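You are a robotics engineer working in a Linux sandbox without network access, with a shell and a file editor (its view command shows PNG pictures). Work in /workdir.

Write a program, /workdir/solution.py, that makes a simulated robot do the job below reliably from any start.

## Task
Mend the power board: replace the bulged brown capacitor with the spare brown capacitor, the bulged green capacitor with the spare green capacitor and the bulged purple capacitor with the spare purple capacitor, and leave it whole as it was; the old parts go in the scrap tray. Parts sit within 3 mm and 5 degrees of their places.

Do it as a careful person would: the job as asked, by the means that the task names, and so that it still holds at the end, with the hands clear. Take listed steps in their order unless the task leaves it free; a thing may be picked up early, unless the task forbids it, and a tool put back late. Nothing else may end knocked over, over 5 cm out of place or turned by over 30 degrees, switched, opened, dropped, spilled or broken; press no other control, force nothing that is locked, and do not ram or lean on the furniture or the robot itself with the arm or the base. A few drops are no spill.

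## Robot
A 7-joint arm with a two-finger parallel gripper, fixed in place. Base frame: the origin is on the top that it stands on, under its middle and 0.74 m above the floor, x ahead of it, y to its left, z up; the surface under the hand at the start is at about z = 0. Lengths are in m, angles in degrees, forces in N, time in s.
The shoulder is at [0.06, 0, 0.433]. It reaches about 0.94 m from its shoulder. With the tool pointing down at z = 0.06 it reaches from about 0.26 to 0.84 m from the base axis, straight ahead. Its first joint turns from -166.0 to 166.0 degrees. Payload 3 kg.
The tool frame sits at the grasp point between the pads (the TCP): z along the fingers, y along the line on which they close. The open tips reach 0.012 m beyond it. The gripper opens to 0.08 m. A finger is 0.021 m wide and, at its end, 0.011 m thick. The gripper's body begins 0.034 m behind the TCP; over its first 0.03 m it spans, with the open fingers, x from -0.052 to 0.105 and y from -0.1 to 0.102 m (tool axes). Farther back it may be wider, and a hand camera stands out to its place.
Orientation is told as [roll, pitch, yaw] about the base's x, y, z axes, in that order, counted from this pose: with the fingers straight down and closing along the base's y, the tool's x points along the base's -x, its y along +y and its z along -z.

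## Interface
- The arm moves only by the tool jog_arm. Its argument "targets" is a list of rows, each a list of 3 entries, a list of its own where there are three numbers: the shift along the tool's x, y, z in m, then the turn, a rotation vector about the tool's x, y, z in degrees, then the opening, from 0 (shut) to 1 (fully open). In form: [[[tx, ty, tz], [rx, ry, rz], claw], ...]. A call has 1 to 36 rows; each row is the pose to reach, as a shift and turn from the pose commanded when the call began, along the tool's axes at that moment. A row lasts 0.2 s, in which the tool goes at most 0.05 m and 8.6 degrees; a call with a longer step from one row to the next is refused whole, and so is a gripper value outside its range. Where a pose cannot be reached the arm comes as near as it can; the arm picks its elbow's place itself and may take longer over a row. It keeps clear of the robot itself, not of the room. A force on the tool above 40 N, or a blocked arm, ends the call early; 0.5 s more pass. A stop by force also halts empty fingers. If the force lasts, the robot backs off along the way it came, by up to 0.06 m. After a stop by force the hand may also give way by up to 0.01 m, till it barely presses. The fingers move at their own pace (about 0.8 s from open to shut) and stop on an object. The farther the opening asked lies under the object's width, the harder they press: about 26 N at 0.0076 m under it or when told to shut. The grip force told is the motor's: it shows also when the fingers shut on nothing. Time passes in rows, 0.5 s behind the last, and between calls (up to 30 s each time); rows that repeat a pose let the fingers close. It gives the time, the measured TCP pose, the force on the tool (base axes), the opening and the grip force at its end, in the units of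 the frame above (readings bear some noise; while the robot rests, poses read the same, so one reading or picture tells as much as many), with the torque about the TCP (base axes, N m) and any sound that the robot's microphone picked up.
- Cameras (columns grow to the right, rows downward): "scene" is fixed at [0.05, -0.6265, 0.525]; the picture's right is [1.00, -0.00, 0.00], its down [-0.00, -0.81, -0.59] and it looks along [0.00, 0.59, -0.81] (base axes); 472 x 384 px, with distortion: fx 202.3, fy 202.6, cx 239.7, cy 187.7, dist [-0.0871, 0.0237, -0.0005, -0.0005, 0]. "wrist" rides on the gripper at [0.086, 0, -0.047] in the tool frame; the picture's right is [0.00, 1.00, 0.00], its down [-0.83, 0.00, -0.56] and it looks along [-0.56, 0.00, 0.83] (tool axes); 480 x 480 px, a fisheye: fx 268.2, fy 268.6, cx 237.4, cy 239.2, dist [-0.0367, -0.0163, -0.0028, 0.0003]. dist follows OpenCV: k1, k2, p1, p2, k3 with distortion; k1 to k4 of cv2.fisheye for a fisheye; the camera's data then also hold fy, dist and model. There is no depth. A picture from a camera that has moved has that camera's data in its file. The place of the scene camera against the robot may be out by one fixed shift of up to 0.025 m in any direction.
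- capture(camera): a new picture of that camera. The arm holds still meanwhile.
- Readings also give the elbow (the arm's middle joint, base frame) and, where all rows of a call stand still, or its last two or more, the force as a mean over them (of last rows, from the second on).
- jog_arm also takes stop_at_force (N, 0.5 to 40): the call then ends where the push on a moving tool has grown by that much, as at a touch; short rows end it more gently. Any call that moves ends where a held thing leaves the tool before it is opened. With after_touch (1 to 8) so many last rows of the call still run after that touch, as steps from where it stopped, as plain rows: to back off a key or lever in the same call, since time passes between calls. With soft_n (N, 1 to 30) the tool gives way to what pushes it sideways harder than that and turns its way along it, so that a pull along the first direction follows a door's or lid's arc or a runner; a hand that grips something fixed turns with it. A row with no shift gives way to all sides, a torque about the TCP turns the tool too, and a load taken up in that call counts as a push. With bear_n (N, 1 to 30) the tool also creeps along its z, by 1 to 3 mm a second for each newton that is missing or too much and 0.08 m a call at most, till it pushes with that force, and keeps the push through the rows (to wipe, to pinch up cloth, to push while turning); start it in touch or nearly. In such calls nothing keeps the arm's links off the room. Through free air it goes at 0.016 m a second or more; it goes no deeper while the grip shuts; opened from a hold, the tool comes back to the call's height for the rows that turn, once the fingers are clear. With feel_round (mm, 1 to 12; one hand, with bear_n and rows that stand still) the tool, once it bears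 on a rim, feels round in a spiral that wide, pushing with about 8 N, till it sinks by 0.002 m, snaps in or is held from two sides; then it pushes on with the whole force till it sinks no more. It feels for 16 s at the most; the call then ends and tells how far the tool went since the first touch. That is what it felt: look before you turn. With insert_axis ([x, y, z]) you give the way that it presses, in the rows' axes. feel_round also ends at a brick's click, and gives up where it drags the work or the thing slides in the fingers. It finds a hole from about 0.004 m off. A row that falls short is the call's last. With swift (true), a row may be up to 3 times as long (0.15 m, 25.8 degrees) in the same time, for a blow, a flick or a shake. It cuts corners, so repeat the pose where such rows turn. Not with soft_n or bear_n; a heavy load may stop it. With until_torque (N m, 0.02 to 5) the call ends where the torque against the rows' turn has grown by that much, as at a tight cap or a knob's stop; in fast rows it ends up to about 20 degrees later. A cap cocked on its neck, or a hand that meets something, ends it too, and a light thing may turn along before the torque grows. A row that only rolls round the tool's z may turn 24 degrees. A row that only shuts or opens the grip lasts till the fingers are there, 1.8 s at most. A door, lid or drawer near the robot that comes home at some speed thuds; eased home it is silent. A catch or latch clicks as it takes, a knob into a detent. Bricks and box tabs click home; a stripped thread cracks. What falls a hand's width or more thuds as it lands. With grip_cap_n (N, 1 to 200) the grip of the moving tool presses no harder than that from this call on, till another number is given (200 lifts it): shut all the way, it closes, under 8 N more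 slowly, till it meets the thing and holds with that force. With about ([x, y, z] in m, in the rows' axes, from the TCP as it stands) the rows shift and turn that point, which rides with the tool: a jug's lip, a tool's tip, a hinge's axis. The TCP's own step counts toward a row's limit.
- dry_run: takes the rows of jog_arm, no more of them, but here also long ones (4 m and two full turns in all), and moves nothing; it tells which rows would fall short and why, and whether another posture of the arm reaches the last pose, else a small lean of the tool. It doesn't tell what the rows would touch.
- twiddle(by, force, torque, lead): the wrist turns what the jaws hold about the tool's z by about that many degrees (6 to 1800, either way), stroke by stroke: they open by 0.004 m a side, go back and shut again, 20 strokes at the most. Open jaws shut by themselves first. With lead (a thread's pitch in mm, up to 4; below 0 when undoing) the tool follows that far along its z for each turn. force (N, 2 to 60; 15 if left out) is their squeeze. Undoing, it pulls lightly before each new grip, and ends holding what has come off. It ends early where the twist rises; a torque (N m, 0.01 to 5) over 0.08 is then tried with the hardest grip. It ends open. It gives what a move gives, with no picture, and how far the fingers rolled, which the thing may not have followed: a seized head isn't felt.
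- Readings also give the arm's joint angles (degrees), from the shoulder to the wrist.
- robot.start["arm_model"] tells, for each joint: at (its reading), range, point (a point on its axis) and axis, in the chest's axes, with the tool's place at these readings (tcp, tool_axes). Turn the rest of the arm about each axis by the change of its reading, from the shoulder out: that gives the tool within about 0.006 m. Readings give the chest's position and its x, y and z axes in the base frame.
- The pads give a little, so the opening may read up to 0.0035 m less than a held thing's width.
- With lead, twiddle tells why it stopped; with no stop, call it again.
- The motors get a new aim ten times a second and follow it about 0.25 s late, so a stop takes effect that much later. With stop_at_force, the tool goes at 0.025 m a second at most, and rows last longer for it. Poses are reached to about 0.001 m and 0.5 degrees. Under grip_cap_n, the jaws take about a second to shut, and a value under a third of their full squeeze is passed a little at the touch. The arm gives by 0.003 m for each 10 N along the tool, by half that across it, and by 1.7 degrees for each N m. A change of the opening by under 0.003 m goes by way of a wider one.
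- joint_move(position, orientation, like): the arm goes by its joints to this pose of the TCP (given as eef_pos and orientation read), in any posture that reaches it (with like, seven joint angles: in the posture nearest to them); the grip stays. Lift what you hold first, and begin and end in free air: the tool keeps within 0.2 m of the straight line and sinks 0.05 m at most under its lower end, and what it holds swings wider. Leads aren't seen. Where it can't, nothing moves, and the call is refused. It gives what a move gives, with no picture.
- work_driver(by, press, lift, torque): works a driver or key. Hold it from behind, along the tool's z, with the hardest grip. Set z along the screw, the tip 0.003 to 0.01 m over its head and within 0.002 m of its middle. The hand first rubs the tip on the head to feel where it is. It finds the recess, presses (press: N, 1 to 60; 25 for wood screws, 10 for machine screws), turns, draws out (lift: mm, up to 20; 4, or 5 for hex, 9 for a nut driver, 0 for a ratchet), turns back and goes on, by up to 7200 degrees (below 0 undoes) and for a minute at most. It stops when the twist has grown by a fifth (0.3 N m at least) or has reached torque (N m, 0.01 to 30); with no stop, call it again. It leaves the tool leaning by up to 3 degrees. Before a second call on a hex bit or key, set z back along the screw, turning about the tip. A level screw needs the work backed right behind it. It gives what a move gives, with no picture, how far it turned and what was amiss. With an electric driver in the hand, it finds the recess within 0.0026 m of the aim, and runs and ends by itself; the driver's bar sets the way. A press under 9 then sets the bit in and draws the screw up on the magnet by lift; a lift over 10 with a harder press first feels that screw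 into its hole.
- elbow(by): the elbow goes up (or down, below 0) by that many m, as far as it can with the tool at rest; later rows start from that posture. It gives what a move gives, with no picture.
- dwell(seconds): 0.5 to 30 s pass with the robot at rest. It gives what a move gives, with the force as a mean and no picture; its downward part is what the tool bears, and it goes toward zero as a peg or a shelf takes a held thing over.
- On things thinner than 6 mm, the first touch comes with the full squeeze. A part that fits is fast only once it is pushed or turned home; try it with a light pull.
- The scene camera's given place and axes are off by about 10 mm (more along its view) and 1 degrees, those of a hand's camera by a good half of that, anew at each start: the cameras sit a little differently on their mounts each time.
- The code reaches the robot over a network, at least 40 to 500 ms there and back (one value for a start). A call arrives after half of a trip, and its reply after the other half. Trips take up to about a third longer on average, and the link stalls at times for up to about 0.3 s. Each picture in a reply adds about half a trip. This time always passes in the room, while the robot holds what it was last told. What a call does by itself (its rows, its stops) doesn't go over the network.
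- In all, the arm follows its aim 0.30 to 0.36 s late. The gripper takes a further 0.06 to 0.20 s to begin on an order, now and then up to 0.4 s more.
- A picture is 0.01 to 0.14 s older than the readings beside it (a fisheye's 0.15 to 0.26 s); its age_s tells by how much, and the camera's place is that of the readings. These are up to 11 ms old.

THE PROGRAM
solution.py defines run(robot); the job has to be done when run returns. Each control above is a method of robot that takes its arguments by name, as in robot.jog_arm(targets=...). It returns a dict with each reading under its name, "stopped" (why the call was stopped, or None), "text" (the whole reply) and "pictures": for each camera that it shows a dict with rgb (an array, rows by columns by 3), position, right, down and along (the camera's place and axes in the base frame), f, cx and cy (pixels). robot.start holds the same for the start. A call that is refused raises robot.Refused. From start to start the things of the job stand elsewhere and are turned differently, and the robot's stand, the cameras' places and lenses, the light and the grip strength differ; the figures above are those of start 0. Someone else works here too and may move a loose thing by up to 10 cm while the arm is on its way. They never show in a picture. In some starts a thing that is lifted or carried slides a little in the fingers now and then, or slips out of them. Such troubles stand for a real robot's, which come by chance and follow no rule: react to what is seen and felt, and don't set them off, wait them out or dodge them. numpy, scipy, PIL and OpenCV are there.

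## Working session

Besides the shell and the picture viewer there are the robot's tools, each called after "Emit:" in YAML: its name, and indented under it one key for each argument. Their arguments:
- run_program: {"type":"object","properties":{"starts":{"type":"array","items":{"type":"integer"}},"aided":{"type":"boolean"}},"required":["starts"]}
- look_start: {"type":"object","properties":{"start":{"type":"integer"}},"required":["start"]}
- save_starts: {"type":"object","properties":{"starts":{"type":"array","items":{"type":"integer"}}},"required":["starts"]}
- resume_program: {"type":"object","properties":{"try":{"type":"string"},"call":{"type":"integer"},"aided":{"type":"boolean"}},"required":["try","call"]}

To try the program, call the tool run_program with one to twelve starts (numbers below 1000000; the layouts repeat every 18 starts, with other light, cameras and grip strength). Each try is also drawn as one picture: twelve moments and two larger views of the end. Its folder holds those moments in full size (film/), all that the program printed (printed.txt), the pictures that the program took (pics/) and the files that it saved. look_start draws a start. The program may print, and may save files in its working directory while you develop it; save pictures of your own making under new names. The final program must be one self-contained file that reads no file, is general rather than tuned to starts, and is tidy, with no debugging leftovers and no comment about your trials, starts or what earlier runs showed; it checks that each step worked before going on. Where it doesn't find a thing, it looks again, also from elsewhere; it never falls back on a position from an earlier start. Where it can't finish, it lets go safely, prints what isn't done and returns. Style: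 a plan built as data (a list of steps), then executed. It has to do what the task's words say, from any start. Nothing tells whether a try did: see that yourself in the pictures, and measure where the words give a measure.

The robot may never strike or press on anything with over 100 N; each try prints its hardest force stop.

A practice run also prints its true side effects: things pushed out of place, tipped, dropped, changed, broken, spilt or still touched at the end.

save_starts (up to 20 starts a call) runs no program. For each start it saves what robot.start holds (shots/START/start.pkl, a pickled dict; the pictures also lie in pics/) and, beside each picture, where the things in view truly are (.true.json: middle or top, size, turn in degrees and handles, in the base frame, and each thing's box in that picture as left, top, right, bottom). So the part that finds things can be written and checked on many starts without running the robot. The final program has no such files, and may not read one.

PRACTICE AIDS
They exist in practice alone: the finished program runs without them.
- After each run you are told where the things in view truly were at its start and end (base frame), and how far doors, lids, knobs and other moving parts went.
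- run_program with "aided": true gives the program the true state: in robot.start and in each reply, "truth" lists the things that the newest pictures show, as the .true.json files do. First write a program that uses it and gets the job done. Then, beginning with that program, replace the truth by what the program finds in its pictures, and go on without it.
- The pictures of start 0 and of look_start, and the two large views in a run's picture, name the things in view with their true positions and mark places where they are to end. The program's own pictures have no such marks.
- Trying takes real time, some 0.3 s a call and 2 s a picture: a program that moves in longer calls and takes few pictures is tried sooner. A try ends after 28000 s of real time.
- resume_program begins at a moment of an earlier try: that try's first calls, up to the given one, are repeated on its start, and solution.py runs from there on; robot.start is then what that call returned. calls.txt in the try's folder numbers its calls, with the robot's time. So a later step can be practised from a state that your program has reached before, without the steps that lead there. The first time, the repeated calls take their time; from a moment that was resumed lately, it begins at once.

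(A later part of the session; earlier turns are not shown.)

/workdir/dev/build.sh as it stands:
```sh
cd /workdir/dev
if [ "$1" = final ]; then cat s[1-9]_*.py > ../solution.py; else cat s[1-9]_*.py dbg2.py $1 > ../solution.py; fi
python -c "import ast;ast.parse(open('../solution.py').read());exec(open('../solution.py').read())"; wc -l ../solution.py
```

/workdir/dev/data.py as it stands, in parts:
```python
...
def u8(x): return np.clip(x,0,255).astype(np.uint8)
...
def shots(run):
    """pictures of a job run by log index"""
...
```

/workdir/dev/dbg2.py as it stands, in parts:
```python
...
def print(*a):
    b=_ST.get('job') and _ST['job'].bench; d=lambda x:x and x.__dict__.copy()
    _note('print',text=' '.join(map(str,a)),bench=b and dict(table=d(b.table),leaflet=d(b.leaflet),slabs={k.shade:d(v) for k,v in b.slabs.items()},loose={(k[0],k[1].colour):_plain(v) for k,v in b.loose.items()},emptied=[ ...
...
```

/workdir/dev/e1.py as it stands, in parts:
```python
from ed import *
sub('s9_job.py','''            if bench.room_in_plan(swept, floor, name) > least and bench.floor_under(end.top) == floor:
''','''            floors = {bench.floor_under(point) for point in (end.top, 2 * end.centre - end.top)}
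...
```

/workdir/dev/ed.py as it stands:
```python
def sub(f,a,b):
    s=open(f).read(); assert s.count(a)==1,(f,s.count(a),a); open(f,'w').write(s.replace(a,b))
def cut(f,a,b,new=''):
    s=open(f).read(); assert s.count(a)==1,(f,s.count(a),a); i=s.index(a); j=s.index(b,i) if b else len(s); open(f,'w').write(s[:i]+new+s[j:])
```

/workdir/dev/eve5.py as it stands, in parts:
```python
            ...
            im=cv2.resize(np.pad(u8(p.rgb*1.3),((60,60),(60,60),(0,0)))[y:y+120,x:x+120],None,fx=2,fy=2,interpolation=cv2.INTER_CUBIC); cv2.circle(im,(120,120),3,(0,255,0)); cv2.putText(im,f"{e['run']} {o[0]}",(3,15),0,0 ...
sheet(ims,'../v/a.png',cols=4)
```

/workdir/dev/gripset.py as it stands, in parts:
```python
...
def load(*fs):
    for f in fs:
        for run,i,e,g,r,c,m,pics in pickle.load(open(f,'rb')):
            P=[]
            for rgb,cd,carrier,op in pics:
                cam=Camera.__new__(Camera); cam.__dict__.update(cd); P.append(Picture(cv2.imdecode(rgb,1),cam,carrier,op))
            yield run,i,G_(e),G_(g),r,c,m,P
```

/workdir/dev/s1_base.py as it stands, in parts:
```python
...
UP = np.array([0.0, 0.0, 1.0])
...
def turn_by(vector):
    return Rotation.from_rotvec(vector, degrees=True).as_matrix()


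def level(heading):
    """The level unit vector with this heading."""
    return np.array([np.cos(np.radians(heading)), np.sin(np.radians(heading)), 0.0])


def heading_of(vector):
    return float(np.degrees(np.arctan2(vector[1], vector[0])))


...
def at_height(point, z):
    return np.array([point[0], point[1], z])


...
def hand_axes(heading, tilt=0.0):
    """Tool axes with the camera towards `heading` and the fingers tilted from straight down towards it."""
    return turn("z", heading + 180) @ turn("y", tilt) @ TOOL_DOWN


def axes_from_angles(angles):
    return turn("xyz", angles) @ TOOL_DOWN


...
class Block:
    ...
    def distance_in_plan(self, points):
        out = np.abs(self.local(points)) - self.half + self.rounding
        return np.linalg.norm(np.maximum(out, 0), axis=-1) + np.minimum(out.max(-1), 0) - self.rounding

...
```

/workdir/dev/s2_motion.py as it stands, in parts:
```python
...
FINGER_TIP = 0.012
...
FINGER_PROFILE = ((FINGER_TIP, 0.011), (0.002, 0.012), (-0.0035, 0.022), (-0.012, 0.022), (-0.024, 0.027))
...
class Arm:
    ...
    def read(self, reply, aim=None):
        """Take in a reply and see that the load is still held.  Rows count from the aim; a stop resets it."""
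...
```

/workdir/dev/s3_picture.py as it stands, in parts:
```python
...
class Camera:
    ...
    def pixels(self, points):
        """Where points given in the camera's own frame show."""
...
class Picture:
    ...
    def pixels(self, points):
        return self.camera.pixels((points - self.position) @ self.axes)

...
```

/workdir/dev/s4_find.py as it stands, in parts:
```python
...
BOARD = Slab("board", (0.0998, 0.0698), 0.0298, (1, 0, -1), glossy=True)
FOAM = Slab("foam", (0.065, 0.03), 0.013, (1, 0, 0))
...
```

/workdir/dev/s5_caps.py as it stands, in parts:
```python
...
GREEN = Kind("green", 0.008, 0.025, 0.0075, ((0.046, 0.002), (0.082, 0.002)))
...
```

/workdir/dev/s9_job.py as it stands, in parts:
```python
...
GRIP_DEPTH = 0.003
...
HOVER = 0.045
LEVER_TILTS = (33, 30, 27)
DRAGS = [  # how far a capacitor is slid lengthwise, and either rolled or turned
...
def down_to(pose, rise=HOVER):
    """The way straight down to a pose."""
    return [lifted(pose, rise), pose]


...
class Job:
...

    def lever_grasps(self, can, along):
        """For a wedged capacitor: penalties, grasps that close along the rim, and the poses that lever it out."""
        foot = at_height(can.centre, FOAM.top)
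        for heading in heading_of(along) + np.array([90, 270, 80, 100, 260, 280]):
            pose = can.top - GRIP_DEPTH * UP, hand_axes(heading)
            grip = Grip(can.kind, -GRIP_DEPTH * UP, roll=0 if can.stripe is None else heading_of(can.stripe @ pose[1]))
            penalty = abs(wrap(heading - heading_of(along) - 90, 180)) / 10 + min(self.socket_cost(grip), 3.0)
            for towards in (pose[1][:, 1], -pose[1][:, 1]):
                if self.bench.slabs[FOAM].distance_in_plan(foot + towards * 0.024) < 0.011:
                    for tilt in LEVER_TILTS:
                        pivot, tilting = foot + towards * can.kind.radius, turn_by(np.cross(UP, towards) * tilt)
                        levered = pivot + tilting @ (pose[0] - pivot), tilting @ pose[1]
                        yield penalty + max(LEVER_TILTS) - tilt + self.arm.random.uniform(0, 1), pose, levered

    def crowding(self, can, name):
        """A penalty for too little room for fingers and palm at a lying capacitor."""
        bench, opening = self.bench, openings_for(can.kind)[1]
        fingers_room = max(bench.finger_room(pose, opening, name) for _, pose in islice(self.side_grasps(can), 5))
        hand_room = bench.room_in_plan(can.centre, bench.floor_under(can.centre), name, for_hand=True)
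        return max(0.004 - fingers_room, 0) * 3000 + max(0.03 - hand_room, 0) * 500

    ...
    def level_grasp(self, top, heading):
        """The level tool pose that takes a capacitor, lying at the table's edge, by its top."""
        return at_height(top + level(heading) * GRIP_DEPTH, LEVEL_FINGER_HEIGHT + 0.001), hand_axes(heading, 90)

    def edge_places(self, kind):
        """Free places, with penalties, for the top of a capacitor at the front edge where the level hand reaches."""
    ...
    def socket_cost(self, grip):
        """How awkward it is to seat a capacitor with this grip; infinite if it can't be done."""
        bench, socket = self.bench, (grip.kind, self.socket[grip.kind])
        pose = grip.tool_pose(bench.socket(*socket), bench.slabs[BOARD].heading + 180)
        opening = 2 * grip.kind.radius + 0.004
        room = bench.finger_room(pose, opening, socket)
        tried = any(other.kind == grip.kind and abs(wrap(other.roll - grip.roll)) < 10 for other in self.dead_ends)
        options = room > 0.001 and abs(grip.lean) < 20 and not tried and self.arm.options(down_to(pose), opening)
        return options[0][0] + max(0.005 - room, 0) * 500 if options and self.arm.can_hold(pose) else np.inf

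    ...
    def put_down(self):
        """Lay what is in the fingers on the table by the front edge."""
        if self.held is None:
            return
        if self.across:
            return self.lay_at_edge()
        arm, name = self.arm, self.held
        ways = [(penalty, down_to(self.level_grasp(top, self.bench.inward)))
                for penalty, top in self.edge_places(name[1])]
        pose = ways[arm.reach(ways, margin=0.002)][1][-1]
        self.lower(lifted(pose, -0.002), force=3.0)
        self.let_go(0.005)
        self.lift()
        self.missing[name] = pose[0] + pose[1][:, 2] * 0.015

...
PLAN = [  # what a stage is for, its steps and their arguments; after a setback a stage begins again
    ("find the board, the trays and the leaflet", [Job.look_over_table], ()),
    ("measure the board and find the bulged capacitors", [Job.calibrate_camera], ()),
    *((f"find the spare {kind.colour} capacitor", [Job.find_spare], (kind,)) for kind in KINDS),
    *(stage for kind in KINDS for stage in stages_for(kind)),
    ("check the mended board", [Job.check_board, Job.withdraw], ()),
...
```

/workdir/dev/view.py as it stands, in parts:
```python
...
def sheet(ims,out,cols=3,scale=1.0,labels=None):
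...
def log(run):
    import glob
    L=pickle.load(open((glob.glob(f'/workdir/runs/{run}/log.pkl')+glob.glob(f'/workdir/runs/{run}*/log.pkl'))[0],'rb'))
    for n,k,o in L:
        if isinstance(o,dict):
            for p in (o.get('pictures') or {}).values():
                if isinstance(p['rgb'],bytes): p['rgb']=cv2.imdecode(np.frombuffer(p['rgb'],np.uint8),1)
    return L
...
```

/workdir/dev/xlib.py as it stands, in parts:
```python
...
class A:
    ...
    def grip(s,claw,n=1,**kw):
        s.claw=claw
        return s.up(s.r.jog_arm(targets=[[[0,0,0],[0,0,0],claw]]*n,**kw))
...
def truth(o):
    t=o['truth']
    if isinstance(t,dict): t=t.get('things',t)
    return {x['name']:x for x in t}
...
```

```bash
cd /workdir/dev && python chk.py 055; cat tr.py; python tr.py 055_start4008/ -q | sed -n 1,200p | cut -c1-200 | grep -v "^$" | head -150
```

```text
055_start4000 OK 
055_start4001 OK 
055_start4002 OK 
055_start4003 OK 
055_start4004 OK 
055_start4005 OK 
055_start4006 OK  326:bulged br moved 31
055_start4007 OK  105:spare bro moved 86
055_start4008 OK {'spares tray': 14} 254:spare bro slid [2. 0. 2.] 310:LOST
055_start4009 OK  119:spare gre moved 58
055_start4010 OK 
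055_start4011 OK 
"""trace RUN [from] [to] : compact listing of a run's log"""
import sys,numpy as np
from view import log
np.set_printoptions(precision=1,suppress=True,linewidth=200)
def f(x):
    if isinstance(x,dict):
        if 'top' in x and 'roll' in x: return f"grip({x['top']*1000} l{x['lean']:.1f} r{x['roll']:.1f})"
        if 'axis' in x: return f"can({x['kind']} {x['centre']*1000} {'U' if abs(x['axis'][2])>.85 else round(np.degrees(np.arctan2(x['axis'][1],x['axis'][0])))})"
        if 'half' in x: return f"block({x['centre']*1000} {x['heading']:.1f})"
    if isinstance(x,np.ndarray): return str(x*1000 if x.shape==(3,) else x.shape)
    if isinstance(x,(list,tuple)): return '('+' '.join(map(f,x))+')'
    if isinstance(x,(float,np.floating)): return f'{x:.3g}'
    return str(x)
def trace(run,a=0,b=10**9,moves=True):
    L=log(run)
    for i,(n,k,o) in enumerate(L):
        if not a<=i<=b: continue
        if n=='note':
            if k['tag']=='print': print(i,'>>>',k['text'])
            elif k['tag']=='enter': print(i,'==',k['name'],f(k['args'])[:80])
            elif k['name'] not in('right_way_round',): print(i,'   ',k['name'],f(k['value']))
        elif isinstance(o,str): print(i,n,o[:150])
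        elif n=='capture': 
            if moves: print(i,'  capture')
        elif n=='dry_run':
            if o.get('would fall short'): print(i,'  dry:',o['text'][:150])
        elif n!='start' and n!='dwell' and (moves or o['stopped'] and 'as was asked' not in o['stopped'] or o.get('heard')):
            print(i,f"  c{k['call']} t{o['t']:.0f}",n[:5],{a:b for a,b in k.items() if a in('stop_at_force','bear_n','feel_round')} or '',np.array(o['eef_pos'])*1000,np.round(o['orientation']).astype(int),'F',np.array(o['contact_force']),f"op{o['opening']*1000:.1f}",o.get('heard') or '',(o['stopped'] or '')[:70])
if __name__=='__main__':
    A=[x for x in sys.argv[1:] if x!='-q']; trace(A[0],*map(int,A[1:]),moves='-q' not in sys.argv) if len(A)>1 else trace(A[0],moves='-q' not in sys.argv)
1 == look_over_table ()
5 == survey (0)
18     fit_rim (block([ 749.6 -440.4] 316.6) (3, 1))
19     fit_rim (block([ 284.6 -160.5] 103.4) (1, 4))
20     fit_rim (block([ 280.9 -165.7] 103.2) (1, 4))
21     fit_rim (block([ 283.9 -152.6] 103.6) (1, 4))
22     find_slab block([ 284.6 -160.5] 103.4)
23     fit_rim (block([ 403.6 -395.6] 135.3) (1, 4))
24     fit_rim (block([ 404.5 -388.3] 135.3) (1, 4))
25     find_slab block([ 404.5 -388.3] 135.3)
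26     fit_rim (block([ 526.1 -278.3] 148.0) (1, 4))
27     fit_rim (block([ 514.6 -279. ] 147.9) (1, 4))
28     fit_rim (block([ 526.2 -270.7] 147.8) (1, 4))
29     find_slab block([ 526.1 -278.3] 148.0)
30 >>> Done: find the board, the trays and the leaflet
31 == calibrate_camera ()
32   dry: would fall short: row 1 (row 1: the arm would meet the robot's body; short by 0.023 m and 2.0 degrees; another posture of the arm reaches the last pos
40   dry: would fall short: row 1 (row 1: the arm would meet the robot's body; short by 0.053 m and 108.0 degrees; another posture of the arm reaches the last p
48   dry: would fall short: row 1 (row 1: joint 5, 6 at its end (1 is at the shoulder); short by 0.012 m and 66.0 degrees; another posture of the arm reaches th
65     fit_rim (block([ 276.3 -155.9] 103.3) (5, 4))
66     fit_rim (block([ 654.2 -335.5] 315.0) (3, 1))
67     fit_rim (block([ 275.7 -156.3] 103.4) (1, 4))
68     fit_rim (block([ 276.3 -155.9] 103.3) (1, 4))
69     fit_rim (block([ 275.3 -156.8] 103.5) (1, 4))
70     find_slab block([ 275.7 -156.3] 103.4)
71     fit_rim (block([ 394.6 -390.4] 135.3) (1, 4))
72     fit_rim (block([ 394.8 -391.2] 135.2) (1, 4))
73     find_slab block([ 394.8 -391.2] 135.2)
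74     fit_rim (block([ 515.3 -273.5] 147.9) (1, 4))
75     fit_rim (block([ 507.1 -267.5] 147.9) (1, 4))
76     fit_rim (block([ 516.1 -274.9] 147.7) (1, 4))
77     find_slab block([ 515.3 -273.5] 147.9)
78     top_tint (2,)
79     top_tint (2,)
80     top_tint (2,)
81     top_tint (2,)
82     top_tint (2,)
83     top_tint (2,)
84     top_tint (2,)
85     top_tint (2,)
86     top_tint (2,)
87     top_tint (2,)
88     top_tint (2,)
89     top_tint (2,)
90     top_tint (2,)
91     top_tint (2,)
92     top_tint (2,)
93     top_tint (2,)
94     top_tint (2,)
95     top_tint (2,)
96 >>> Done: measure the board and find the bulged capacitors
97 == find_spare (brown)
98 == inspect ((spare brown) [ 416.5 -527.6    9. ])
108     fit_can (can(brown [ 417.4 -528.8    9.3] 43) 0.853)
110 >>> Done: find the spare brown capacitor
111 == find_spare (green)
112 == inspect ((spare green) [ 373.3 -318.7    8. ])
121     fit_can (can(green [ 381.5 -326.3   25.8] U) 0.713)
123 >>> Done: find the spare green capacitor
124 == find_spare (purple)
125 == inspect ((spare purple) [ 428.9 -348.4    6.5])
134     fit_can (can(purple [ 430.1 -349.7    7.3] 83) 0.849)
136 >>> Done: find the spare purple capacitor
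137 == take_out_old (brown)
146     fit_rim (block([ 276.5 -155.9] 283.2) (1, 4))
147     track (True block([ 276.5 -155.9] 283.2))
151   c85 t101 jog_a  [ 233.8 -134.8   71.4] [   0    0 -167] F [ 0.3 -1.2 -0.2] op16.8 pop 
155     fit_rim (block([ 276.3 -155.9] 283.3) (1, 4))
156     track (True block([ 276.3 -155.9] 283.3))
157     find_holes ([ 234.  -135.1   29.8] 0.726)
158 == scrap_old (brown)
159   dry: would fall short: row 1 (row 1: joint 5, 6 at its end (1 is at the shoulder); short by 0.03 m and 11.0 degrees; another posture of the arm reaches the
167     track (True block([ 515.3 -273.5] 147.9))
172 == inspect ((bulged brown) [ 515.3 -273.5   38. ])
181     fit_can (can(brown [ 497.8 -263.1   12.7] 148) 0.864)
183 >>> Done: put the bulged brown capacitor in the scrap tray
184 == take_spare (brown)
185 == pick_up ((spare brown))
193     fit_can (can(brown [ 416.2 -530.     9.3] -137) 0.844)
198 == stand_spare_up (brown)
199 == lay_at_edge ()
206     track_edge [0.6 0.6 0. ]
211 == take_by_top ((spare brown))
212 == find_stripe ((spare brown))
224     fit_can (can(brown [ 130.8 -237.6    9.1] -135) 0.717)
225     stripe_of [ 690.7 -700.6 -179. ]
227   dry: would fall short: row 1 (row 1: joint 1, 7 at its end (1 is at the shoulder); short by 0.048 m and 88.0 degrees; another posture of the arm reaches th
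236     fit_can (can(brown [ 130.9 -238.5    9.1] -136) 0.799)
245     locate_grip (grip([-3.4  0.2 -3. ] l0.3 r100.4) 0.603)
246     find_roll (grip([-3.4  0.2 -3. ] l0.3 r98.2) 0.89)
247 == turn_spare_for_socket (brown)
249 == seat_spare (brown)
250 == plug (board ((-0.03 -0.036)) (180))
256 joint_move REFUSED it found no way there; nothing moved
264     fit_rim (block([ 275.7 -155.8] 283.3) (1, 4))
265     track (True block([ 275.7 -155.8] 283.3))
266     locate_grip (grip([-3.4  0.1  2.9] l5.4 r98.2) 0.573)
267     find_roll (grip([-3.4  0.1  2.9] l5.4 r98.4) 0.92)
271     locate_grip (grip([-3.4  0.1  2.9] l5.4 r98.4) 0.548)
272     find_roll (grip([-3.4  0.1  2.9] l5.4 r98.6) 0.915)
273     fit_rim (block([ 275.7 -155.7] 283.3) (1, 4))
274     track (True block([ 275.7 -155.7] 283.3))
275     find_holes ([ 234.6 -134.7   29.8] 0.712)
276 == push_in (([ 231.2 -136.2   64.4] (3, 3)) board)
279   c177 t218 jog_a {'bear_n': 10, 'feel_round': 3} [ 231.6 -136.4   64.4] [ 0 -5 22] F [-0.6  0.5  0.9] op16.8 snap stopped in row 3: it sank and bears again, or is held from two sides; 
284     fit_rim (block([ 276. -156.] 283.3) (1, 4))
285     track (True block([ 276. -156.] 283.3))
286     lid_at ([ 234.9 -134.3   61.8] 0.579)
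287     top_tint (2,)
288 == check_polarity (brown)
291     fit_rim (block([ 276. -156.] 283.3) (1, 4))
292     track (True block([ 276. -156.] 283.3))
293     lid_at ([ 234.9 -134.3   61.8] 0.58)
294     top_tint (2,)
295     stripe_towards 0.765
296 >>> Done: seat the spare brown capacitor
297 == take_out_old (green)
304     fit_rim (block([ 275.9 -155.8] 283.3) (1, 4))
305     track (True block([ 275.9 -155.8] 283.3))
309   c193 t236 jog_a  [ 288.3 -199.9   64.9] [ 0  0 73] F [ 0.6  0.3 -1.1] op14.9 pop 
311 >>> the fingers are empty
312 == recover ()
313 >>> the bulged green capacitor has slipped out of the fingers
315   c196 t239 jog_a  [ 288.1 -199.8   99.1] [ 0  0 73] F [ 0.2 -0.4  0.4] op0.0  stopped in row 1: the held thing left the tool; the commanded pose is 
316 == take_out_old (green)
317 == inspect ((bulged green) [ 288.  -199.9   99.3])
327     fit_can (can(green [ 287.2 -199.9   47.8] U) 0.447)
329 == pick_up ((bulged green))
336     fit_can (can(green [ 287.1 -198.2   47.8] U) 0.488)
341 == scrap_old (green)
342   dry: would fall short: row 1 (row 1: joint 5, 6 at its end (1 is at the shoulder); short by 0.072 m and 15.0 degrees; another posture of the arm reaches th
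344 joint_move REFUSED it found no way there; nothing moved
352     track (True block([ 515.3 -273.5] 147.9))
357 == inspect ((bulged green) [ 551.4 -282.    31. ])
367     fit_can (can(green [ 560.1 -302.7   12.2] 120) 0.782)
369 >>> Done: put the bulged green capacitor in the scrap tray
370 == take_spare (green)
371 == pick_up ((spare green))
372 == find_stripe ((spare green))
388     fit_can (can(green [ 381.5 -327.1   26. ] U) 0.638)
389     stripe_of [369.4 929.3   0. ]
391   dry: would fall short: row 1 (row 1: joint 7 at its end (1 is at the shoulder); short by 0.041 m and 29.0 degrees; another posture of the arm reaches the l
395   dry: would fall short: row 1 (row 1: joint 7 at its end (1 is at the shoulder); short by 0.05 m and 41.0 degrees; another posture of the arm reaches the la
403     fit_can (can(green [ 381.9 -326.4   26. ] U) 0.745)
407 == lever_out (([ 390.6 -335.1   36.5] (3, 3)))
412     fit_rim (block([ 396.1 -390. ] 134.6) (1, 4))
413     track (False block([ 394.8 -391.2] 135.2))
418 == find_again (foam)
423     fit_rim (block([ 391.6 -389.4] 135.2) (1, 4))
424     find_slab block([ 391.6 -389.4] 135.2)
```

```bash
cd /workdir/dev && cat > lev.py <<'EOF'
import glob,pickle,sys,numpy as np
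exec(open('s1_base.py').read())
np.set_printoptions(precision=1,suppress=True)
for f in sorted(f for a in sys.argv[1:] for f in glob.glob(f'../runs/{a}_start*/log.pkl')):
    n=int(f.split('start')[1].split('/')[0].split('_')[0])
    if n%18 not in (9,12): continue
    L=pickle.load(open(f,'rb')); out=[]; last=None
    for i,(c,k,o) in enumerate(L):
        if isinstance(o,dict) and 'eef_pos' in o: last=o
        if c=='note' and k.get('name')=='lever_out':
            up=axes_from_angles(last['orientation']); nxt=[o for c,k,o in L[i:i+4] if c=='jog_arm']; z=axes_from_angles(nxt[0]['orientation'])[:,2]
            res=[k['value'][0] for c,k,o in L[i:i+8] if c=='note' and k.get('name')=='track']
            out.append(f"[{i} to {heading_of(-z):.0f} tilt {np.degrees(np.arccos(-z[2])):.0f} F{np.array(nxt[0]['contact_force'])} {'OK' if res and res[0] else 'no' if res else 'slip'}]")
    print(f.split('/')[2],n%18,*out)
EOF
python lev.py 041 042 043 044 045 046 047 048 049 050 051 054 055
```

```text
041_start27 9 [317 to 2 tilt 32 F[0.8 0.3 2.1] slip]
041_start30 12 [333 to -35 tilt 32 F[-0.3  2.3  5.2] slip]
043_start9 9 [347 to 2 tilt 33 F[0.7 0.6 2.1] slip]
044_start12 12
046_start1017 9 [333 to 1 tilt 32 F[1.5 0.2 2.3] slip]
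047_start1020 12 [391 to -35 tilt 32 F[-1.5 -1.1  2.9] OK]
048_start2007 9 [368 to 3 tilt 33 F[0.8 0.3 2.4] OK]
048_start2010 12 [397 to -34 tilt 32 F[-0.3  0.   3. ] OK]
049_start74568 12 [392 to -44 tilt 27 F[ 0.1  0.2 -0.9] no] [461 to -43 tilt 30 F[ 0.2  0.3 -0.2] no] [531 to -44 tilt 30 F[0.5 0.4 0.8] OK]
051_start3015 9 [366 to 2 tilt 33 F[ 0.4 -0.1  2.7] OK]
054_start3018 12 [539 to -45 tilt 30 F[0.6 0.1 0.4] no]
055_start4005 9 [369 to 2 tilt 32 F[0.  0.4 1.1] OK]
055_start4008 12 [407 to -45 tilt 30 F[ 0.5  0.3 -0.3] no] [476 to -45 tilt 30 F[ 0.2  0.2 -0.4] no] [545 to -46 tilt 30 F[1.2 0.  0.2] slip] [601 to -46 tilt 30 F[ 0.6 -0.2 -0.1] no]
```

```bash
cd /workdir/dev && python tr.py 055_start4008/ 400 425 | cut -c1-170; python tr.py 055_start4008/ 595 700 -q | cut -c1-170 | grep -v "dry:"| head -50; python tr.py 048_start2010/ 390 405 | cut -c1-170; python - <<'EOF'
import pickle,numpy as np
for run,a,b in (('055_start4008',395,640),('048_start2010',385,410)):
    L=pickle.load(open(f'/workdir/runs/{run}/log.pkl','rb')); prev=None
    for i,(n,k,o) in enumerate(L):
        if a<=i<=b and isinstance(o,dict) and o.get('truth'):
            T={t['name']:(t['centre'],t['yaw'],t['tilt']) for t in o['truth'] if t['name'] in('spare green capacitor','spares tray')}
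            if T!=prev and len(T)==2: print(i,n,T); prev=T
EOF
```

```text
402   capture
403     fit_can (can(green [ 381.9 -326.4   26. ] U) 0.745)
404   c266 t315 jog_a  [ 382.1 -326.    65.9] [ 0  0 45] F [ 0.2 -0.4 -0.4] op23.4  
405   c267 t317 jog_a {'stop_at_force': 4.0} [ 382.1 -326.5   35.2] [ 0  0 45] F [ 0.1 -0.6 -0.5] op23.4  
406   c268 t318 jog_a  [ 382.  -326.3   35. ] [ 0  0 45] F [0.6 0.9 0.1] op14.9  
407 == lever_out (([ 390.6 -335.1   36.5] (3, 3)))
408   c269 t320 jog_a  [ 390.3 -335.4   36.2] [30  0 45] F [ 0.5  0.3 -0.3] op14.9  
409   c270 t324 jog_a  [ 390.1 -335.9   58.1] [30  0 45] F [-1.  -0.6 -1.3] op14.9  
411   capture
412     fit_rim (block([ 396.1 -390. ] 134.6) (1, 4))
413     track (False block([ 394.8 -391.2] 135.2))
414   c273 t327 jog_a  [ 390.5 -335.1   36.7] [30  0 46] F [ 1.  -0.5 -1. ] op14.9  
415   c274 t329 jog_a  [ 381.9 -326.8   37.7] [ 0  0 45] F [-1.  -0.1  3.9] op14.9  
416   c275 t331 jog_a  [ 381.8 -326.6   37.6] [ 0  0 45] F [-0.1 -0.4 -0.1] op24.0  
417   c276 t332 jog_a  [ 381.8 -326.6   80.7] [ 0  0 45] F [-0.1  0.5 -0.1] op24.0  
418 == find_again (foam)
420   c278 t334 joint  [ 417.1 -377.2  252.1] [ 0 28 45] F [0.4 0.1 0.2] op24.0  
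422   capture
423     fit_rim (block([ 391.6 -389.4] 135.2) (1, 4))
424     find_slab block([ 391.6 -389.4] 135.2)
425 >>> the spare green capacitor does not come out of the foam
597     fit_can (can(green [ 385.7 -326.9   26.1] U) 0.587)
601 == lever_out (([ 394.2 -335.8   36.6] (3, 3)))
606     fit_rim (block([ 390.4 -390.3] 133.5) (1, 4))
607     track (False block([ 390.4 -390.3] 133.5))
612 == find_again (foam)
617     fit_rim (block([ 396.7 -391.8] 133.9) (1, 4))
618     find_slab block([ 396.7 -391.8] 133.9)
619 >>> the spare green capacitor does not come out of the foam
620 == recover ()
622 == take_spare (green)
623 == pick_up ((spare green))
624 == inspect ((spare green) [ 385.7 -326.9   35.6])
633     fit_can (can(green [ 419.2 -318.1    9.3] 76) 0.616)
642     fit_can (can(green [ 419.7 -317.     9.3] 75) 0.43)
647 == stand_spare_up (green)
648 == lay_at_edge ()
657     track_edge [-1.3 -1.3 -0. ]
662 == take_by_top ((spare green))
663 == find_stripe ((spare green))
677     fit_can (can(green [ 127.1 -241.3    8.2] -135) 0.628)
678     stripe_of [ 118.1 -119.9  985.7]
688     fit_can (can(green [ 127.2 -241.4    8.2] -135) 0.505)
697     locate_grip (grip([-4.   0.1 -3.8] l0.1 r9.8) 0.569)
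698     find_roll (grip([-4.   0.1 -3.8] l0.1 r7.8) 0.915)
699 == turn_spare_for_socket (green)
392   capture
393     fit_can (can(green [ 381.2 -327.2   26.6] U) 0.703)
394   c263 t358 jog_a  [ 381.3 -326.8   65.6] [ 0  0 56] F [ 0.4 -0.3  0.4] op24.1  
395   c264 t360 jog_a {'stop_at_force': 4.0} [ 381.8 -327.5   35.5] [ 0  0 56] F [ 0.1 -0.7 -0.6] op24.1  
396   c265 t361 jog_a  [ 381.7 -327.5   35.4] [ 0  0 56] F [ 1.3 -0.5  0. ] op15.2  
397 == lever_out (([ 392.6 -335.    36.7] (3, 3)))
398   c266 t364 jog_a  [ 393.3 -333.8   37.2] [32  0 56] F [-0.3  0.   3. ] op15.1  
399   c267 t367 jog_a  [ 393.5 -334.6   58.6] [33  0 56] F [0.7 0.  0.3] op15.1  
401   capture
402     fit_rim (block([ 392.4 -388. ] 135.4) (1, 4))
403     track (True block([ 392.4 -388. ] 135.4))
404   c270 t371 jog_a  [ 381.4 -326.8   81.4] [ 0  0 56] F [1.  0.1 0.2] op15.1  
405 == stand_spare_up (green)
395 dry_run {'spare green capacitor': ([0.382, -0.328, 0.023], -107.0, 5), 'spares tray': ([0.395, -0.39, 0.007], -45.0, 0)}
406 jog_arm {'spare green capacitor': ([0.381, -0.327, 0.023], -107.0, 1), 'spares tray': ([0.394, -0.389, 0.007], -45.0, 0)}
408 jog_arm {'spare green capacitor': ([0.385, -0.332, 0.026], -109.0, 29), 'spares tray': ([0.393, -0.389, 0.007], -45.0, 1)}
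409 jog_arm {'spare green capacitor': ([0.385, -0.333, 0.048], -110.0, 29), 'spares tray': ([0.393, -0.388, 0.02], -43.0, 10)}
410 dwell {'spare green capacitor': ([0.385, -0.333, 0.048], -110.0, 29), 'spares tray': ([0.393, -0.388, 0.019], -43.0, 10)}
411 capture {'spare green capacitor': ([0.385, -0.333, 0.048], -110.0, 29), 'spares tray': ([0.393, -0.387, 0.019], -43.0, 10)}
414 jog_arm {'spare green capacitor': ([0.385, -0.332, 0.026], -109.0, 29), 'spares tray': ([0.393, -0.388, 0.007], -45.0, 1)}
415 jog_arm {'spare green capacitor': ([0.381, -0.328, 0.026], -107.0, 1), 'spares tray': ([0.393, -0.389, 0.007], -45.0, 0)}
416 jog_arm {'spare green capacitor': ([0.382, -0.327, 0.025], -111.0, 4), 'spares tray': ([0.393, -0.389, 0.007], -45.0, 0)}
417 jog_arm {'spare green capacitor': ([0.382, -0.327, 0.025], -112.0, 4), 'spares tray': ([0.393, -0.389, 0.007], -45.0, 0)}
419 dry_run {'spare green capacitor': ([0.382, -0.327, 0.025], -110.0, 2), 'spares tray': ([0.393, -0.389, 0.007], -45.0, 0)}
420 joint_move {'spare green capacitor': ([0.383, -0.327, 0.025], -111.0, 4), 'spares tray': ([0.393, -0.389, 0.007], -45.0, 0)}
421 dwell {'spare green capacitor': ([0.383, -0.327, 0.025], -112.0, 4), 'spares tray': ([0.393, -0.389, 0.007], -45.0, 0)}
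422 capture {'spare green capacitor': ([0.383, -0.327, 0.025], -111.0, 4), 'spares tray': ([0.393, -0.389, 0.007], -45.0, 0)}
427 dwell {'spare green capacitor': ([0.383, -0.327, 0.025], -109.0, 4), 'spares tray': ([0.393, -0.389, 0.007], -45.0, 0)}
431 dry_run {'spare green capacitor': ([0.383, -0.327, 0.025], -111.0, 4), 'spares tray': ([0.393, -0.389, 0.007], -45.0, 0)}
432 joint_move {'spare green capacitor': ([0.383, -0.328, 0.025], -110.0, 3), 'spares tray': ([0.393, -0.389, 0.007], -45.0, 0)}
433 dwell {'spare green capacitor': ([0.383, -0.327, 0.025], -111.0, 4), 'spares tray': ([0.393, -0.389, 0.007], -45.0, 0)}
434 capture {'spare green capacitor': ([0.383, -0.327, 0.025], -109.0, 4), 'spares tray': ([0.393, -0.389, 0.007], -45.0, 0)}
435 dry_run {'spare green capacitor': ([0.383, -0.327, 0.025], -110.0, 4), 'spares tray': ([0.393, -0.389, 0.007], -45.0, 0)}
436 joint_move {'spare green capacitor': ([0.383, -0.327, 0.025], -108.0, 4), 'spares tray': ([0.393, -0.389, 0.007], -45.0, 0)}
475 jog_arm {'spare green capacitor': ([0.383, -0.328, 0.025], -110.0, 3), 'spares tray': ([0.393, -0.39, 0.007], -46.0, 0)}
477 jog_arm {'spare green capacitor': ([0.388, -0.333, 0.027], -112.0, 30), 'spares tray': ([0.392, -0.39, 0.008], -46.0, 2)}
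478 jog_arm {'spare green capacitor': ([0.388, -0.333, 0.05], -112.0, 31), 'spares tray': ([0.393, -0.388, 0.021], -44.0, 11)}
479 dwell {'spare green capacitor': ([0.388, -0.334, 0.05], -112.0, 30), 'spares tray': ([0.393, -0.388, 0.021], -44.0, 11)}
483 jog_arm {'spare green capacitor': ([0.388, -0.333, 0.027], -112.0, 30), 'spares tray': ([0.393, -0.39, 0.008], -45.0, 2)}
484 jog_arm {'spare green capacitor': ([0.383, -0.328, 0.026], -110.0, 3), 'spares tray': ([0.391, -0.39, 0.007], -47.0, 0)}
485 jog_arm {'spare green capacitor': ([0.383, -0.329, 0.026], -113.0, 5), 'spares tray': ([0.391, -0.391, 0.007], -47.0, 0)}
486 jog_arm {'spare green capacitor': ([0.383, -0.328, 0.025], -113.0, 4), 'spares tray': ([0.391, -0.39, 0.007], -47.0, 0)}
488 dry_run {'spare green capacitor': ([0.383, -0.328, 0.025], -112.0, 5), 'spares tray': ([0.391, -0.39, 0.007], -47.0, 0)}
489 joint_move {'spare green capacitor': ([0.383, -0.328, 0.025], -113.0, 4), 'spares tray': ([0.391, -0.39, 0.007], -47.0, 0)}
546 jog_arm {'spare green capacitor': ([0.387, -0.334, 0.027], -114.0, 31), 'spares tray': ([0.391, -0.391, 0.008], -47.0, 2)}
547 jog_arm {'spare green capacitor': ([0.384, -0.327, 0.027], -114.0, 20), 'spares tray': ([0.39, -0.386, 0.007], -47.0, 1)}
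551 dwell {'spare green capacitor': ([0.384, -0.327, 0.025], -113.0, 21), 'spares tray': ([0.389, -0.386, 0.007], -47.0, 0)}
600 jog_arm {'spare green capacitor': ([0.384, -0.329, 0.025], -113.0, 5), 'spares tray': ([0.392, -0.391, 0.007], -47.0, 0)}
602 jog_arm {'spare green capacitor': ([0.389, -0.333, 0.027], -114.0, 31), 'spares tray': ([0.393, -0.391, 0.008], -46.0, 1)}
603 jog_arm {'spare green capacitor': ([0.389, -0.334, 0.049], -114.0, 31), 'spares tray': ([0.395, -0.389, 0.021], -43.0, 11)}
608 jog_arm {'spare green capacitor': ([0.389, -0.334, 0.028], -114.0, 31), 'spares tray': ([0.396, -0.389, 0.007], -46.0, 0)}
609 jog_arm {'spare green capacitor': ([0.385, -0.329, 0.028], -113.0, 5), 'spares tray': ([0.397, -0.391, 0.007], -46.0, 0)}
610 jog_arm {'spare green capacitor': ([0.418, -0.321, 0.008], -14.0, 90), 'spares tray': ([0.397, -0.391, 0.007], -46.0, 0)}
611 jog_arm {'spare green capacitor': ([0.419, -0.321, 0.008], -14.0, 90), 'spares tray': ([0.397, -0.391, 0.007], -46.0, 0)}
385 dry_run {'spare green capacitor': ([0.382, -0.328, 0.023], -107.0, 5), 'spares tray': ([0.395, -0.39, 0.007], -45.0, 0)}
396 jog_arm {'spare green capacitor': ([0.382, -0.328, 0.023], -107.0, 2), 'spares tray': ([0.394, -0.39, 0.007], -45.0, 0)}
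398 jog_arm {'spare green capacitor': ([0.388, -0.33, 0.027], -109.0, 31), 'spares tray': ([0.394, -0.389, 0.008], -45.0, 1)}
399 jog_arm {'spare green capacitor': ([0.388, -0.331, 0.048], -109.0, 32), 'spares tray': ([0.394, -0.388, 0.007], -45.0, 0)}
404 jog_arm {'spare green capacitor': ([0.382, -0.327, 0.069], -107.0, 2), 'spares tray': ([0.394, -0.388, 0.007], -45.0, 0)}
406 dwell {'spare green capacitor': ([0.381, -0.327, 0.069], -107.0, 2), 'spares tray': ([0.394, -0.388, 0.007], -45.0, 0)}
```

```bash
cd /workdir/dev && cat > t.py <<'EOF'
from data import *
ims=[]
for run,a,b in (('055_start4008/',372,412),('055_start4005/',335,375)):
    G=shots(run)
    for i in [i for i in G.ids if a<=i<=b]:
        p=G[i]; t=p.truth.get('spare green capacitor')
        if not t: continue
        x,y=p.pixels(np.array(t['centre'])-[0,0,0.006]).astype(int)
        im=cv2.resize(np.pad(u8(p.rgb*1.3),((60,60),(60,60),(0,0)))[y+15:y+105,x+15:x+105],None,fx=3.4,fy=3.4,interpolation=cv2.INTER_CUBIC); cv2.putText(im,f"{i}",(3,15),0,0.5,(0,255,255),1); ims.append(im)
    print(p.truth.get('spares tray'),t)
sheet(ims,'../v/a.png',cols=5)
EOF
python t.py
```

```text
{'name': 'spares tray', 'centre': [0.393, -0.387, 0.019], 'size': [0.14, 0.07, 0.013], 'yaw': -43.0, 'tilt': 10, 'foot_top_z': [0.0, 0.039]} {'name': 'spare green capacitor', 'centre': [0.385, -0.333, 0.048], 'size': [0.016, 0.016, 0.031], 'yaw': -110.0, 'tilt': 29, 'foot_top_z': [0.029, 0.067]}
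{'name': 'spares tray', 'centre': [0.606, 0.007, 0.007], 'size': [0.14, 0.07, 0.013], 'yaw': 1.0, 'tilt': 0, 'foot_top_z': [0.0, 0.013]} {'name': 'spare green capacitor', 'centre': [0.582, 0.04, 0.047], 'size': [0.016, 0.016, 0.031], 'yaw': -70.0, 'tilt': 32, 'foot_top_z': [0.029, 0.066]}
```

View /workdir/v/a.png

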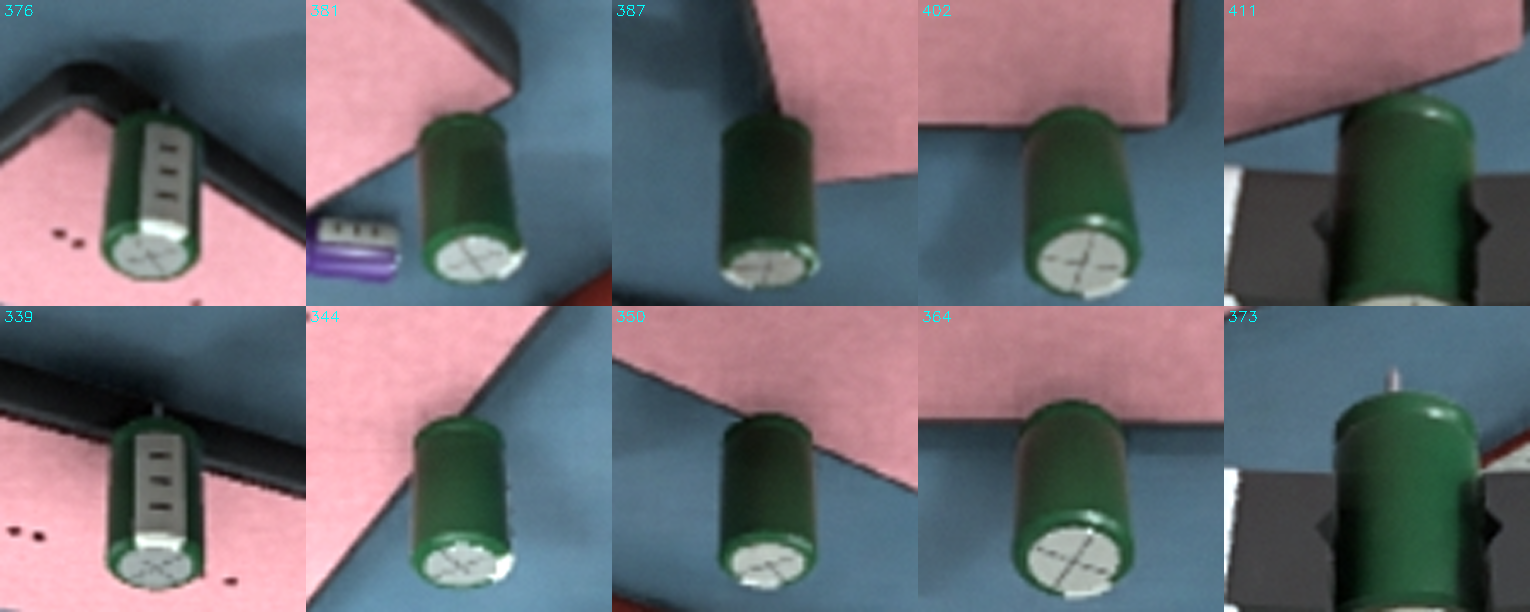

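```bash
cd /workdir/dev && python - <<'EOF'
from ed import *
f='s9_job.py'
sub(f,"LEVER_TILTS = (33, 30, 27)","LEVER_TILTS = (25, 22)\nLOW_PARTS = 0.004")
cut(f,'    def lever_grasps(self, can, along):','    def crowding','''    def lever_grasps(self, can, along):
        """For a wedged capacitor: penalties, grasps down on the foam, and poses that lever it out over a fingertip."""
        foot = at_height(can.centre, FOAM.top)
        for heading in heading_of(along) + np.array([90, 270, 80, 100, 260, 280]):
            pose = foot + FINGER_TIP * UP, hand_axes(heading)
            for towards in (pose[1][:, 1], -pose[1][:, 1]):
                pivot = foot + towards * (can.kind.radius + FINGER_PROFILE[0][1])
                for tilt in LEVER_TILTS if self.bench.slabs[FOAM].distance_in_plan(pivot) < 0.009 else ():
                    tilting = turn_by(np.cross(UP, towards) * tilt)
                    yield (self.bench.slabs[FOAM].distance_in_plan(pivot) * 300 + max(LEVER_TILTS) - tilt, pose,
                           (pivot + tilting @ (pose[0] - pivot), tilting @ pose[1]))

''')
sub(f,'''        options = room > 0.001 and abs(grip.lean) < 20 and not tried and self.arm.options(down_to(pose), opening)
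''','''        fitting = room > 0.001 and abs(grip.lean) < 20 and pose[0][2] - FINGER_TIP > BOARD.top + LOW_PARTS
        options = fitting and not tried and self.arm.options(down_to(pose), opening)
''')
sub(f,'''        ways = [(penalty, down_to(self.level_grasp(top, self.bench.inward)))
                for penalty, top in self.edge_places(name[1])]''','''        deeper = level(self.bench.inward) * (max(-self.grip.top[2] - GRIP_DEPTH, 0.0) if self.grip else 0.0)
        ways = [(penalty, down_to(self.level_grasp(top + deeper, self.bench.inward)))
                for penalty, top in self.edge_places(name[1])]''')
EOF
cat > x8.py <<'EOF'
PLAN[:]=[s for s in PLAN[:-1] if not s[2] or s[2][0] is GREEN or s[0].startswith('find')]
EOF
sh build.sh x8.py
```

```text
2075 ../solution.py
```

Emit:
run_program:
  starts: [4005,4008,4026,4023]
  aided: true

```text
start 4005: the program ran to its end; ended at 202 s after 191 calls; force stops 1, the hardest at 40 N; side effects: none; picture: runs/056_start4005/film.png
truly, at the start (base frame, m): dead power board middle [0.3, 0.088, 0.031], turned -4.0 degrees; spare brown capacitor middle [0.506, 0.004, 0.009], turned -36.0 degrees; spare green capacitor middle [0.576, 0.041, 0.023], turned -70.0 degrees; spare purple capacitor middle [0.457, -0.017, 0.006], turned -90.0 degrees; bulged brown capacitor middle [0.267, 0.054, 0.045], turned -4.0 degrees; bulged green capacitor middle [0.346, 0.086, 0.041], turned -4.0 degrees; bulged purple capacitor middle [0.377, 0.046, 0.039], turned -4.0 degrees; scrap top [0.525, 0.175, 0.004], turned 0.0 degrees; spares tray middle [0.607, 0.006, 0.007], turned 2.0 degrees; scrap tray middle [0.525, 0.175, 0.014], turned 0.0 degrees
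truly, at the end (base frame, m): dead power board middle [0.3, 0.088, 0.031], turned -4.0 degrees; spare brown capacitor middle [0.506, 0.004, 0.009], turned -36.0 degrees; spare green capacitor middle [0.346, 0.086, 0.04], turned -4.0 degrees; spare purple capacitor middle [0.457, -0.017, 0.006], turned -90.0 degrees; bulged brown capacitor middle [0.268, 0.054, 0.045], turned -4.0 degrees; bulged green capacitor middle [0.521, 0.183, 0.012], turned -60.0 degrees; bulged purple capacitor middle [0.377, 0.046, 0.039], turned -4.0 degrees; scrap top [0.525, 0.175, 0.004], turned 0.0 degrees; scrap tray middle [0.525, 0.175, 0.014], turned 0.0 degrees; orange plug middle [0.216, 0.328, 0.009], turned 0.0 degrees; spares tray middle [0.609, 0.005, 0.007], turned 2.0 degrees; repair leaflet middle [0.481, 0.37, 0.133], turned -5.0 degrees; pink plug middle [0.111, 0.328, 0.009], turned 0.0 degrees; white plug middle [0.076, 0.328, 0.009], turned 0.0 degrees; orange lead middle [0.216, 0.441, 0.006]; green plug middle [0.041, 0.328, 0.009], turned 0.0 degrees
7 of 7 cpu 19 MB 260 []

start 4008: the program ran to its end; ended at 220 s after 201 calls; force stops 0; side effects: none; picture: runs/056_start4008/film.png
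truly, at the start (base frame, m): dead power board middle [0.276, -0.156, 0.031], turned -77.0 degrees; spare brown capacitor middle [0.419, -0.527, 0.009], turned 133.0 degrees; spare green capacitor middle [0.382, -0.328, 0.023], turned -107.0 degrees; spare purple capacitor middle [0.43, -0.353, 0.006], turned -4.0 degrees; bulged brown capacitor middle [0.234, -0.135, 0.045], turned -77.0 degrees; bulged green capacitor middle [0.289, -0.2, 0.041], turned -77.0 degrees; bulged purple capacitor middle [0.259, -0.242, 0.039], turned -77.0 degrees; scrap top [0.517, -0.274, 0.004], turned -32.0 degrees; repair leaflet middle [0.618, -0.059, 0.133], turned -53.0 degrees; orange plug middle [0.385, 0.079, 0.009], turned -45.0 degrees; red plug middle [0.36, 0.104, 0.009], turned -45.0 degrees; purple plug middle [0.335, 0.129, 0.009], turned -45.0 degrees; orange lead middle [0.465, 0.159, 0.006]; red lead middle [0.44, 0.184, 0.006]; pink plug middle [0.31, 0.153, 0.009], turned -45.0 degrees; purple lead middle [0.415, 0.209, 0.006]
truly, at the end (base frame, m): dead power board middle [0.276, -0.156, 0.031], turned -77.0 degrees; spare brown capacitor middle [0.419, -0.527, 0.009], turned 133.0 degrees; spare green capacitor middle [0.289, -0.2, 0.04], turned -77.0 degrees; spare purple capacitor middle [0.43, -0.353, 0.006], turned -4.0 degrees; bulged brown capacitor middle [0.234, -0.135, 0.045], turned -77.0 degrees; bulged green capacitor middle [0.515, -0.279, 0.012], turned -104.0 degrees; bulged purple capacitor middle [0.259, -0.242, 0.039], turned -77.0 degrees; scrap top [0.517, -0.274, 0.004], turned -32.0 degrees; spares tray middle [0.394, -0.388, 0.007], turned -44.0 degrees; scrap tray middle [0.517, -0.274, 0.014], turned -32.0 degrees; orange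 plug middle [0.385, 0.079, 0.009], turned -45.0 degrees; red plug middle [0.36, 0.104, 0.009], turned -45.0 degrees; purple plug middle [0.335, 0.129, 0.009], turned -45.0 degrees; repair leaflet middle [0.618, -0.059, 0.133], turned -53.0 degrees; pink plug middle [0.31, 0.153, 0.009], turned -45.0 degrees; orange lead middle [0.465, 0.159, 0.006]
7 of 7 cpu 20 MB 261 []

start 4026: the program ran to its end; ended at 260 s after 201 calls; force stops 0; side effects: none; picture: runs/056_start4026/film.png
truly, at the start (base frame, m): dead power board middle [0.276, -0.156, 0.031], turned -77.0 degrees; spare brown capacitor middle [0.419, -0.527, 0.009], turned 133.0 degrees; spare green capacitor middle [0.382, -0.328, 0.023], turned -107.0 degrees; spare purple capacitor middle [0.43, -0.353, 0.006], turned -4.0 degrees; bulged brown capacitor middle [0.234, -0.135, 0.045], turned -77.0 degrees; bulged green capacitor middle [0.289, -0.2, 0.041], turned -77.0 degrees; bulged purple capacitor middle [0.259, -0.242, 0.039], turned -77.0 degrees; scrap top [0.517, -0.274, 0.004], turned -32.0 degrees; spares tray middle [0.395, -0.39, 0.007], turned -45.0 degrees
truly, at the end (base frame, m): dead power board middle [0.276, -0.156, 0.031], turned -77.0 degrees; spare brown capacitor middle [0.419, -0.527, 0.009], turned 133.0 degrees; spare green capacitor middle [0.289, -0.201, 0.04], turned -77.0 degrees; spare purple capacitor middle [0.43, -0.353, 0.006], turned -4.0 degrees; bulged brown capacitor middle [0.234, -0.135, 0.045], turned -77.0 degrees; bulged green capacitor middle [0.55, -0.287, 0.012], turned -103.0 degrees; bulged purple capacitor middle [0.259, -0.242, 0.039], turned -77.0 degrees; scrap top [0.517, -0.274, 0.004], turned -32.0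 degrees; spares tray middle [0.396, -0.39, 0.007], turned -42.0 degrees; scrap tray middle [0.517, -0.274, 0.014], turned -32.0 degrees; orange plug middle [0.385, 0.079, 0.009], turned -45.0 degrees; red plug middle [0.36, 0.104, 0.009], turned -45.0 degrees; purple plug middle [0.335, 0.129, 0.009], turned -45.0 degrees; repair leaflet middle [0.618, -0.059, 0.133], turned -53.0 degrees; pink plug middle [0.31, 0.153, 0.009], turned -45.0 degrees; white plug middle [0.286, 0.178, 0.009], turned -45.0 degrees
7 of 7 cpu 20 MB 261 []

start 4023: the program ran to its end; ended at 263 s after 235 calls; force stops 0; side effects: none; picture: runs/056_start4023/film.png
truly, at the start (base frame, m): dead power board middle [0.3, 0.088, 0.031], turned -4.0 degrees; spare brown capacitor middle [0.506, 0.004, 0.009], turned -36.0 degrees; spare green capacitor middle [0.576, 0.04, 0.023], turned -70.0 degrees; spare purple capacitor middle [0.457, -0.018, 0.006], turned -90.0 degrees; bulged brown capacitor middle [0.268, 0.054, 0.045], turned -4.0 degrees; bulged green capacitor middle [0.346, 0.086, 0.041], turned -4.0 degrees; bulged purple capacitor middle [0.377, 0.046, 0.039], turned -4.0 degrees; scrap top [0.525, 0.175, 0.004], turned 0.0 degrees; spares tray middle [0.607, 0.006, 0.007], turned 2.0 degrees; scrap tray middle [0.525, 0.175, 0.014], turned 0.0 degrees; repair leaflet middle [0.481, 0.37, 0.133], turned -5.0 degrees; dust blower middle [0.735, 0.313, 0.059], turned 180.0 degrees
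truly, at the end (base frame, m): dead power board middle [0.3, 0.088, 0.031], turned -4.0 degrees; spare brown capacitor middle [0.506, 0.004, 0.009], turned -36.0 degrees; spare green capacitor middle [0.346, 0.086, 0.04], turned -4.0 degrees; spare purple capacitor middle [0.457, -0.018, 0.006], turned -90.0 degrees; bulged brown capacitor middle [0.268, 0.054, 0.045], turned -4.0 degrees; bulged green capacitor middle [0.522, 0.184, 0.012], turned -59.0 degrees; bulged purple capacitor middle [0.377, 0.046, 0.039], turned -4.0 degrees; scrap top [0.525, 0.175, 0.004], turned 0.0 degrees; scrap tray middle [0.525, 0.175, 0.014], turned 0.0 degrees; spares tray middle [0.613, 0.006, 0.007], turned 2.0 degrees; repair leaflet middle [0.481, 0.37, 0.133], turned -5.0 degrees; purple plug middle [0.146, 0.328, 0.009], turned 0.0 degrees; pink plug middle [0.111, 0.328, 0.009], turned 0.0 degrees; white plug middle [0.076, 0.328, 0.009], turned 0.0 degrees; orange lead middle [0.216, 0.441, 0.006]; green plug middle [0.041, 0.328, 0.009], turned 0.0 degrees
7 of 7 cpu 23 MB 263 ['the spare green capacitor does not come out of the foam']
```

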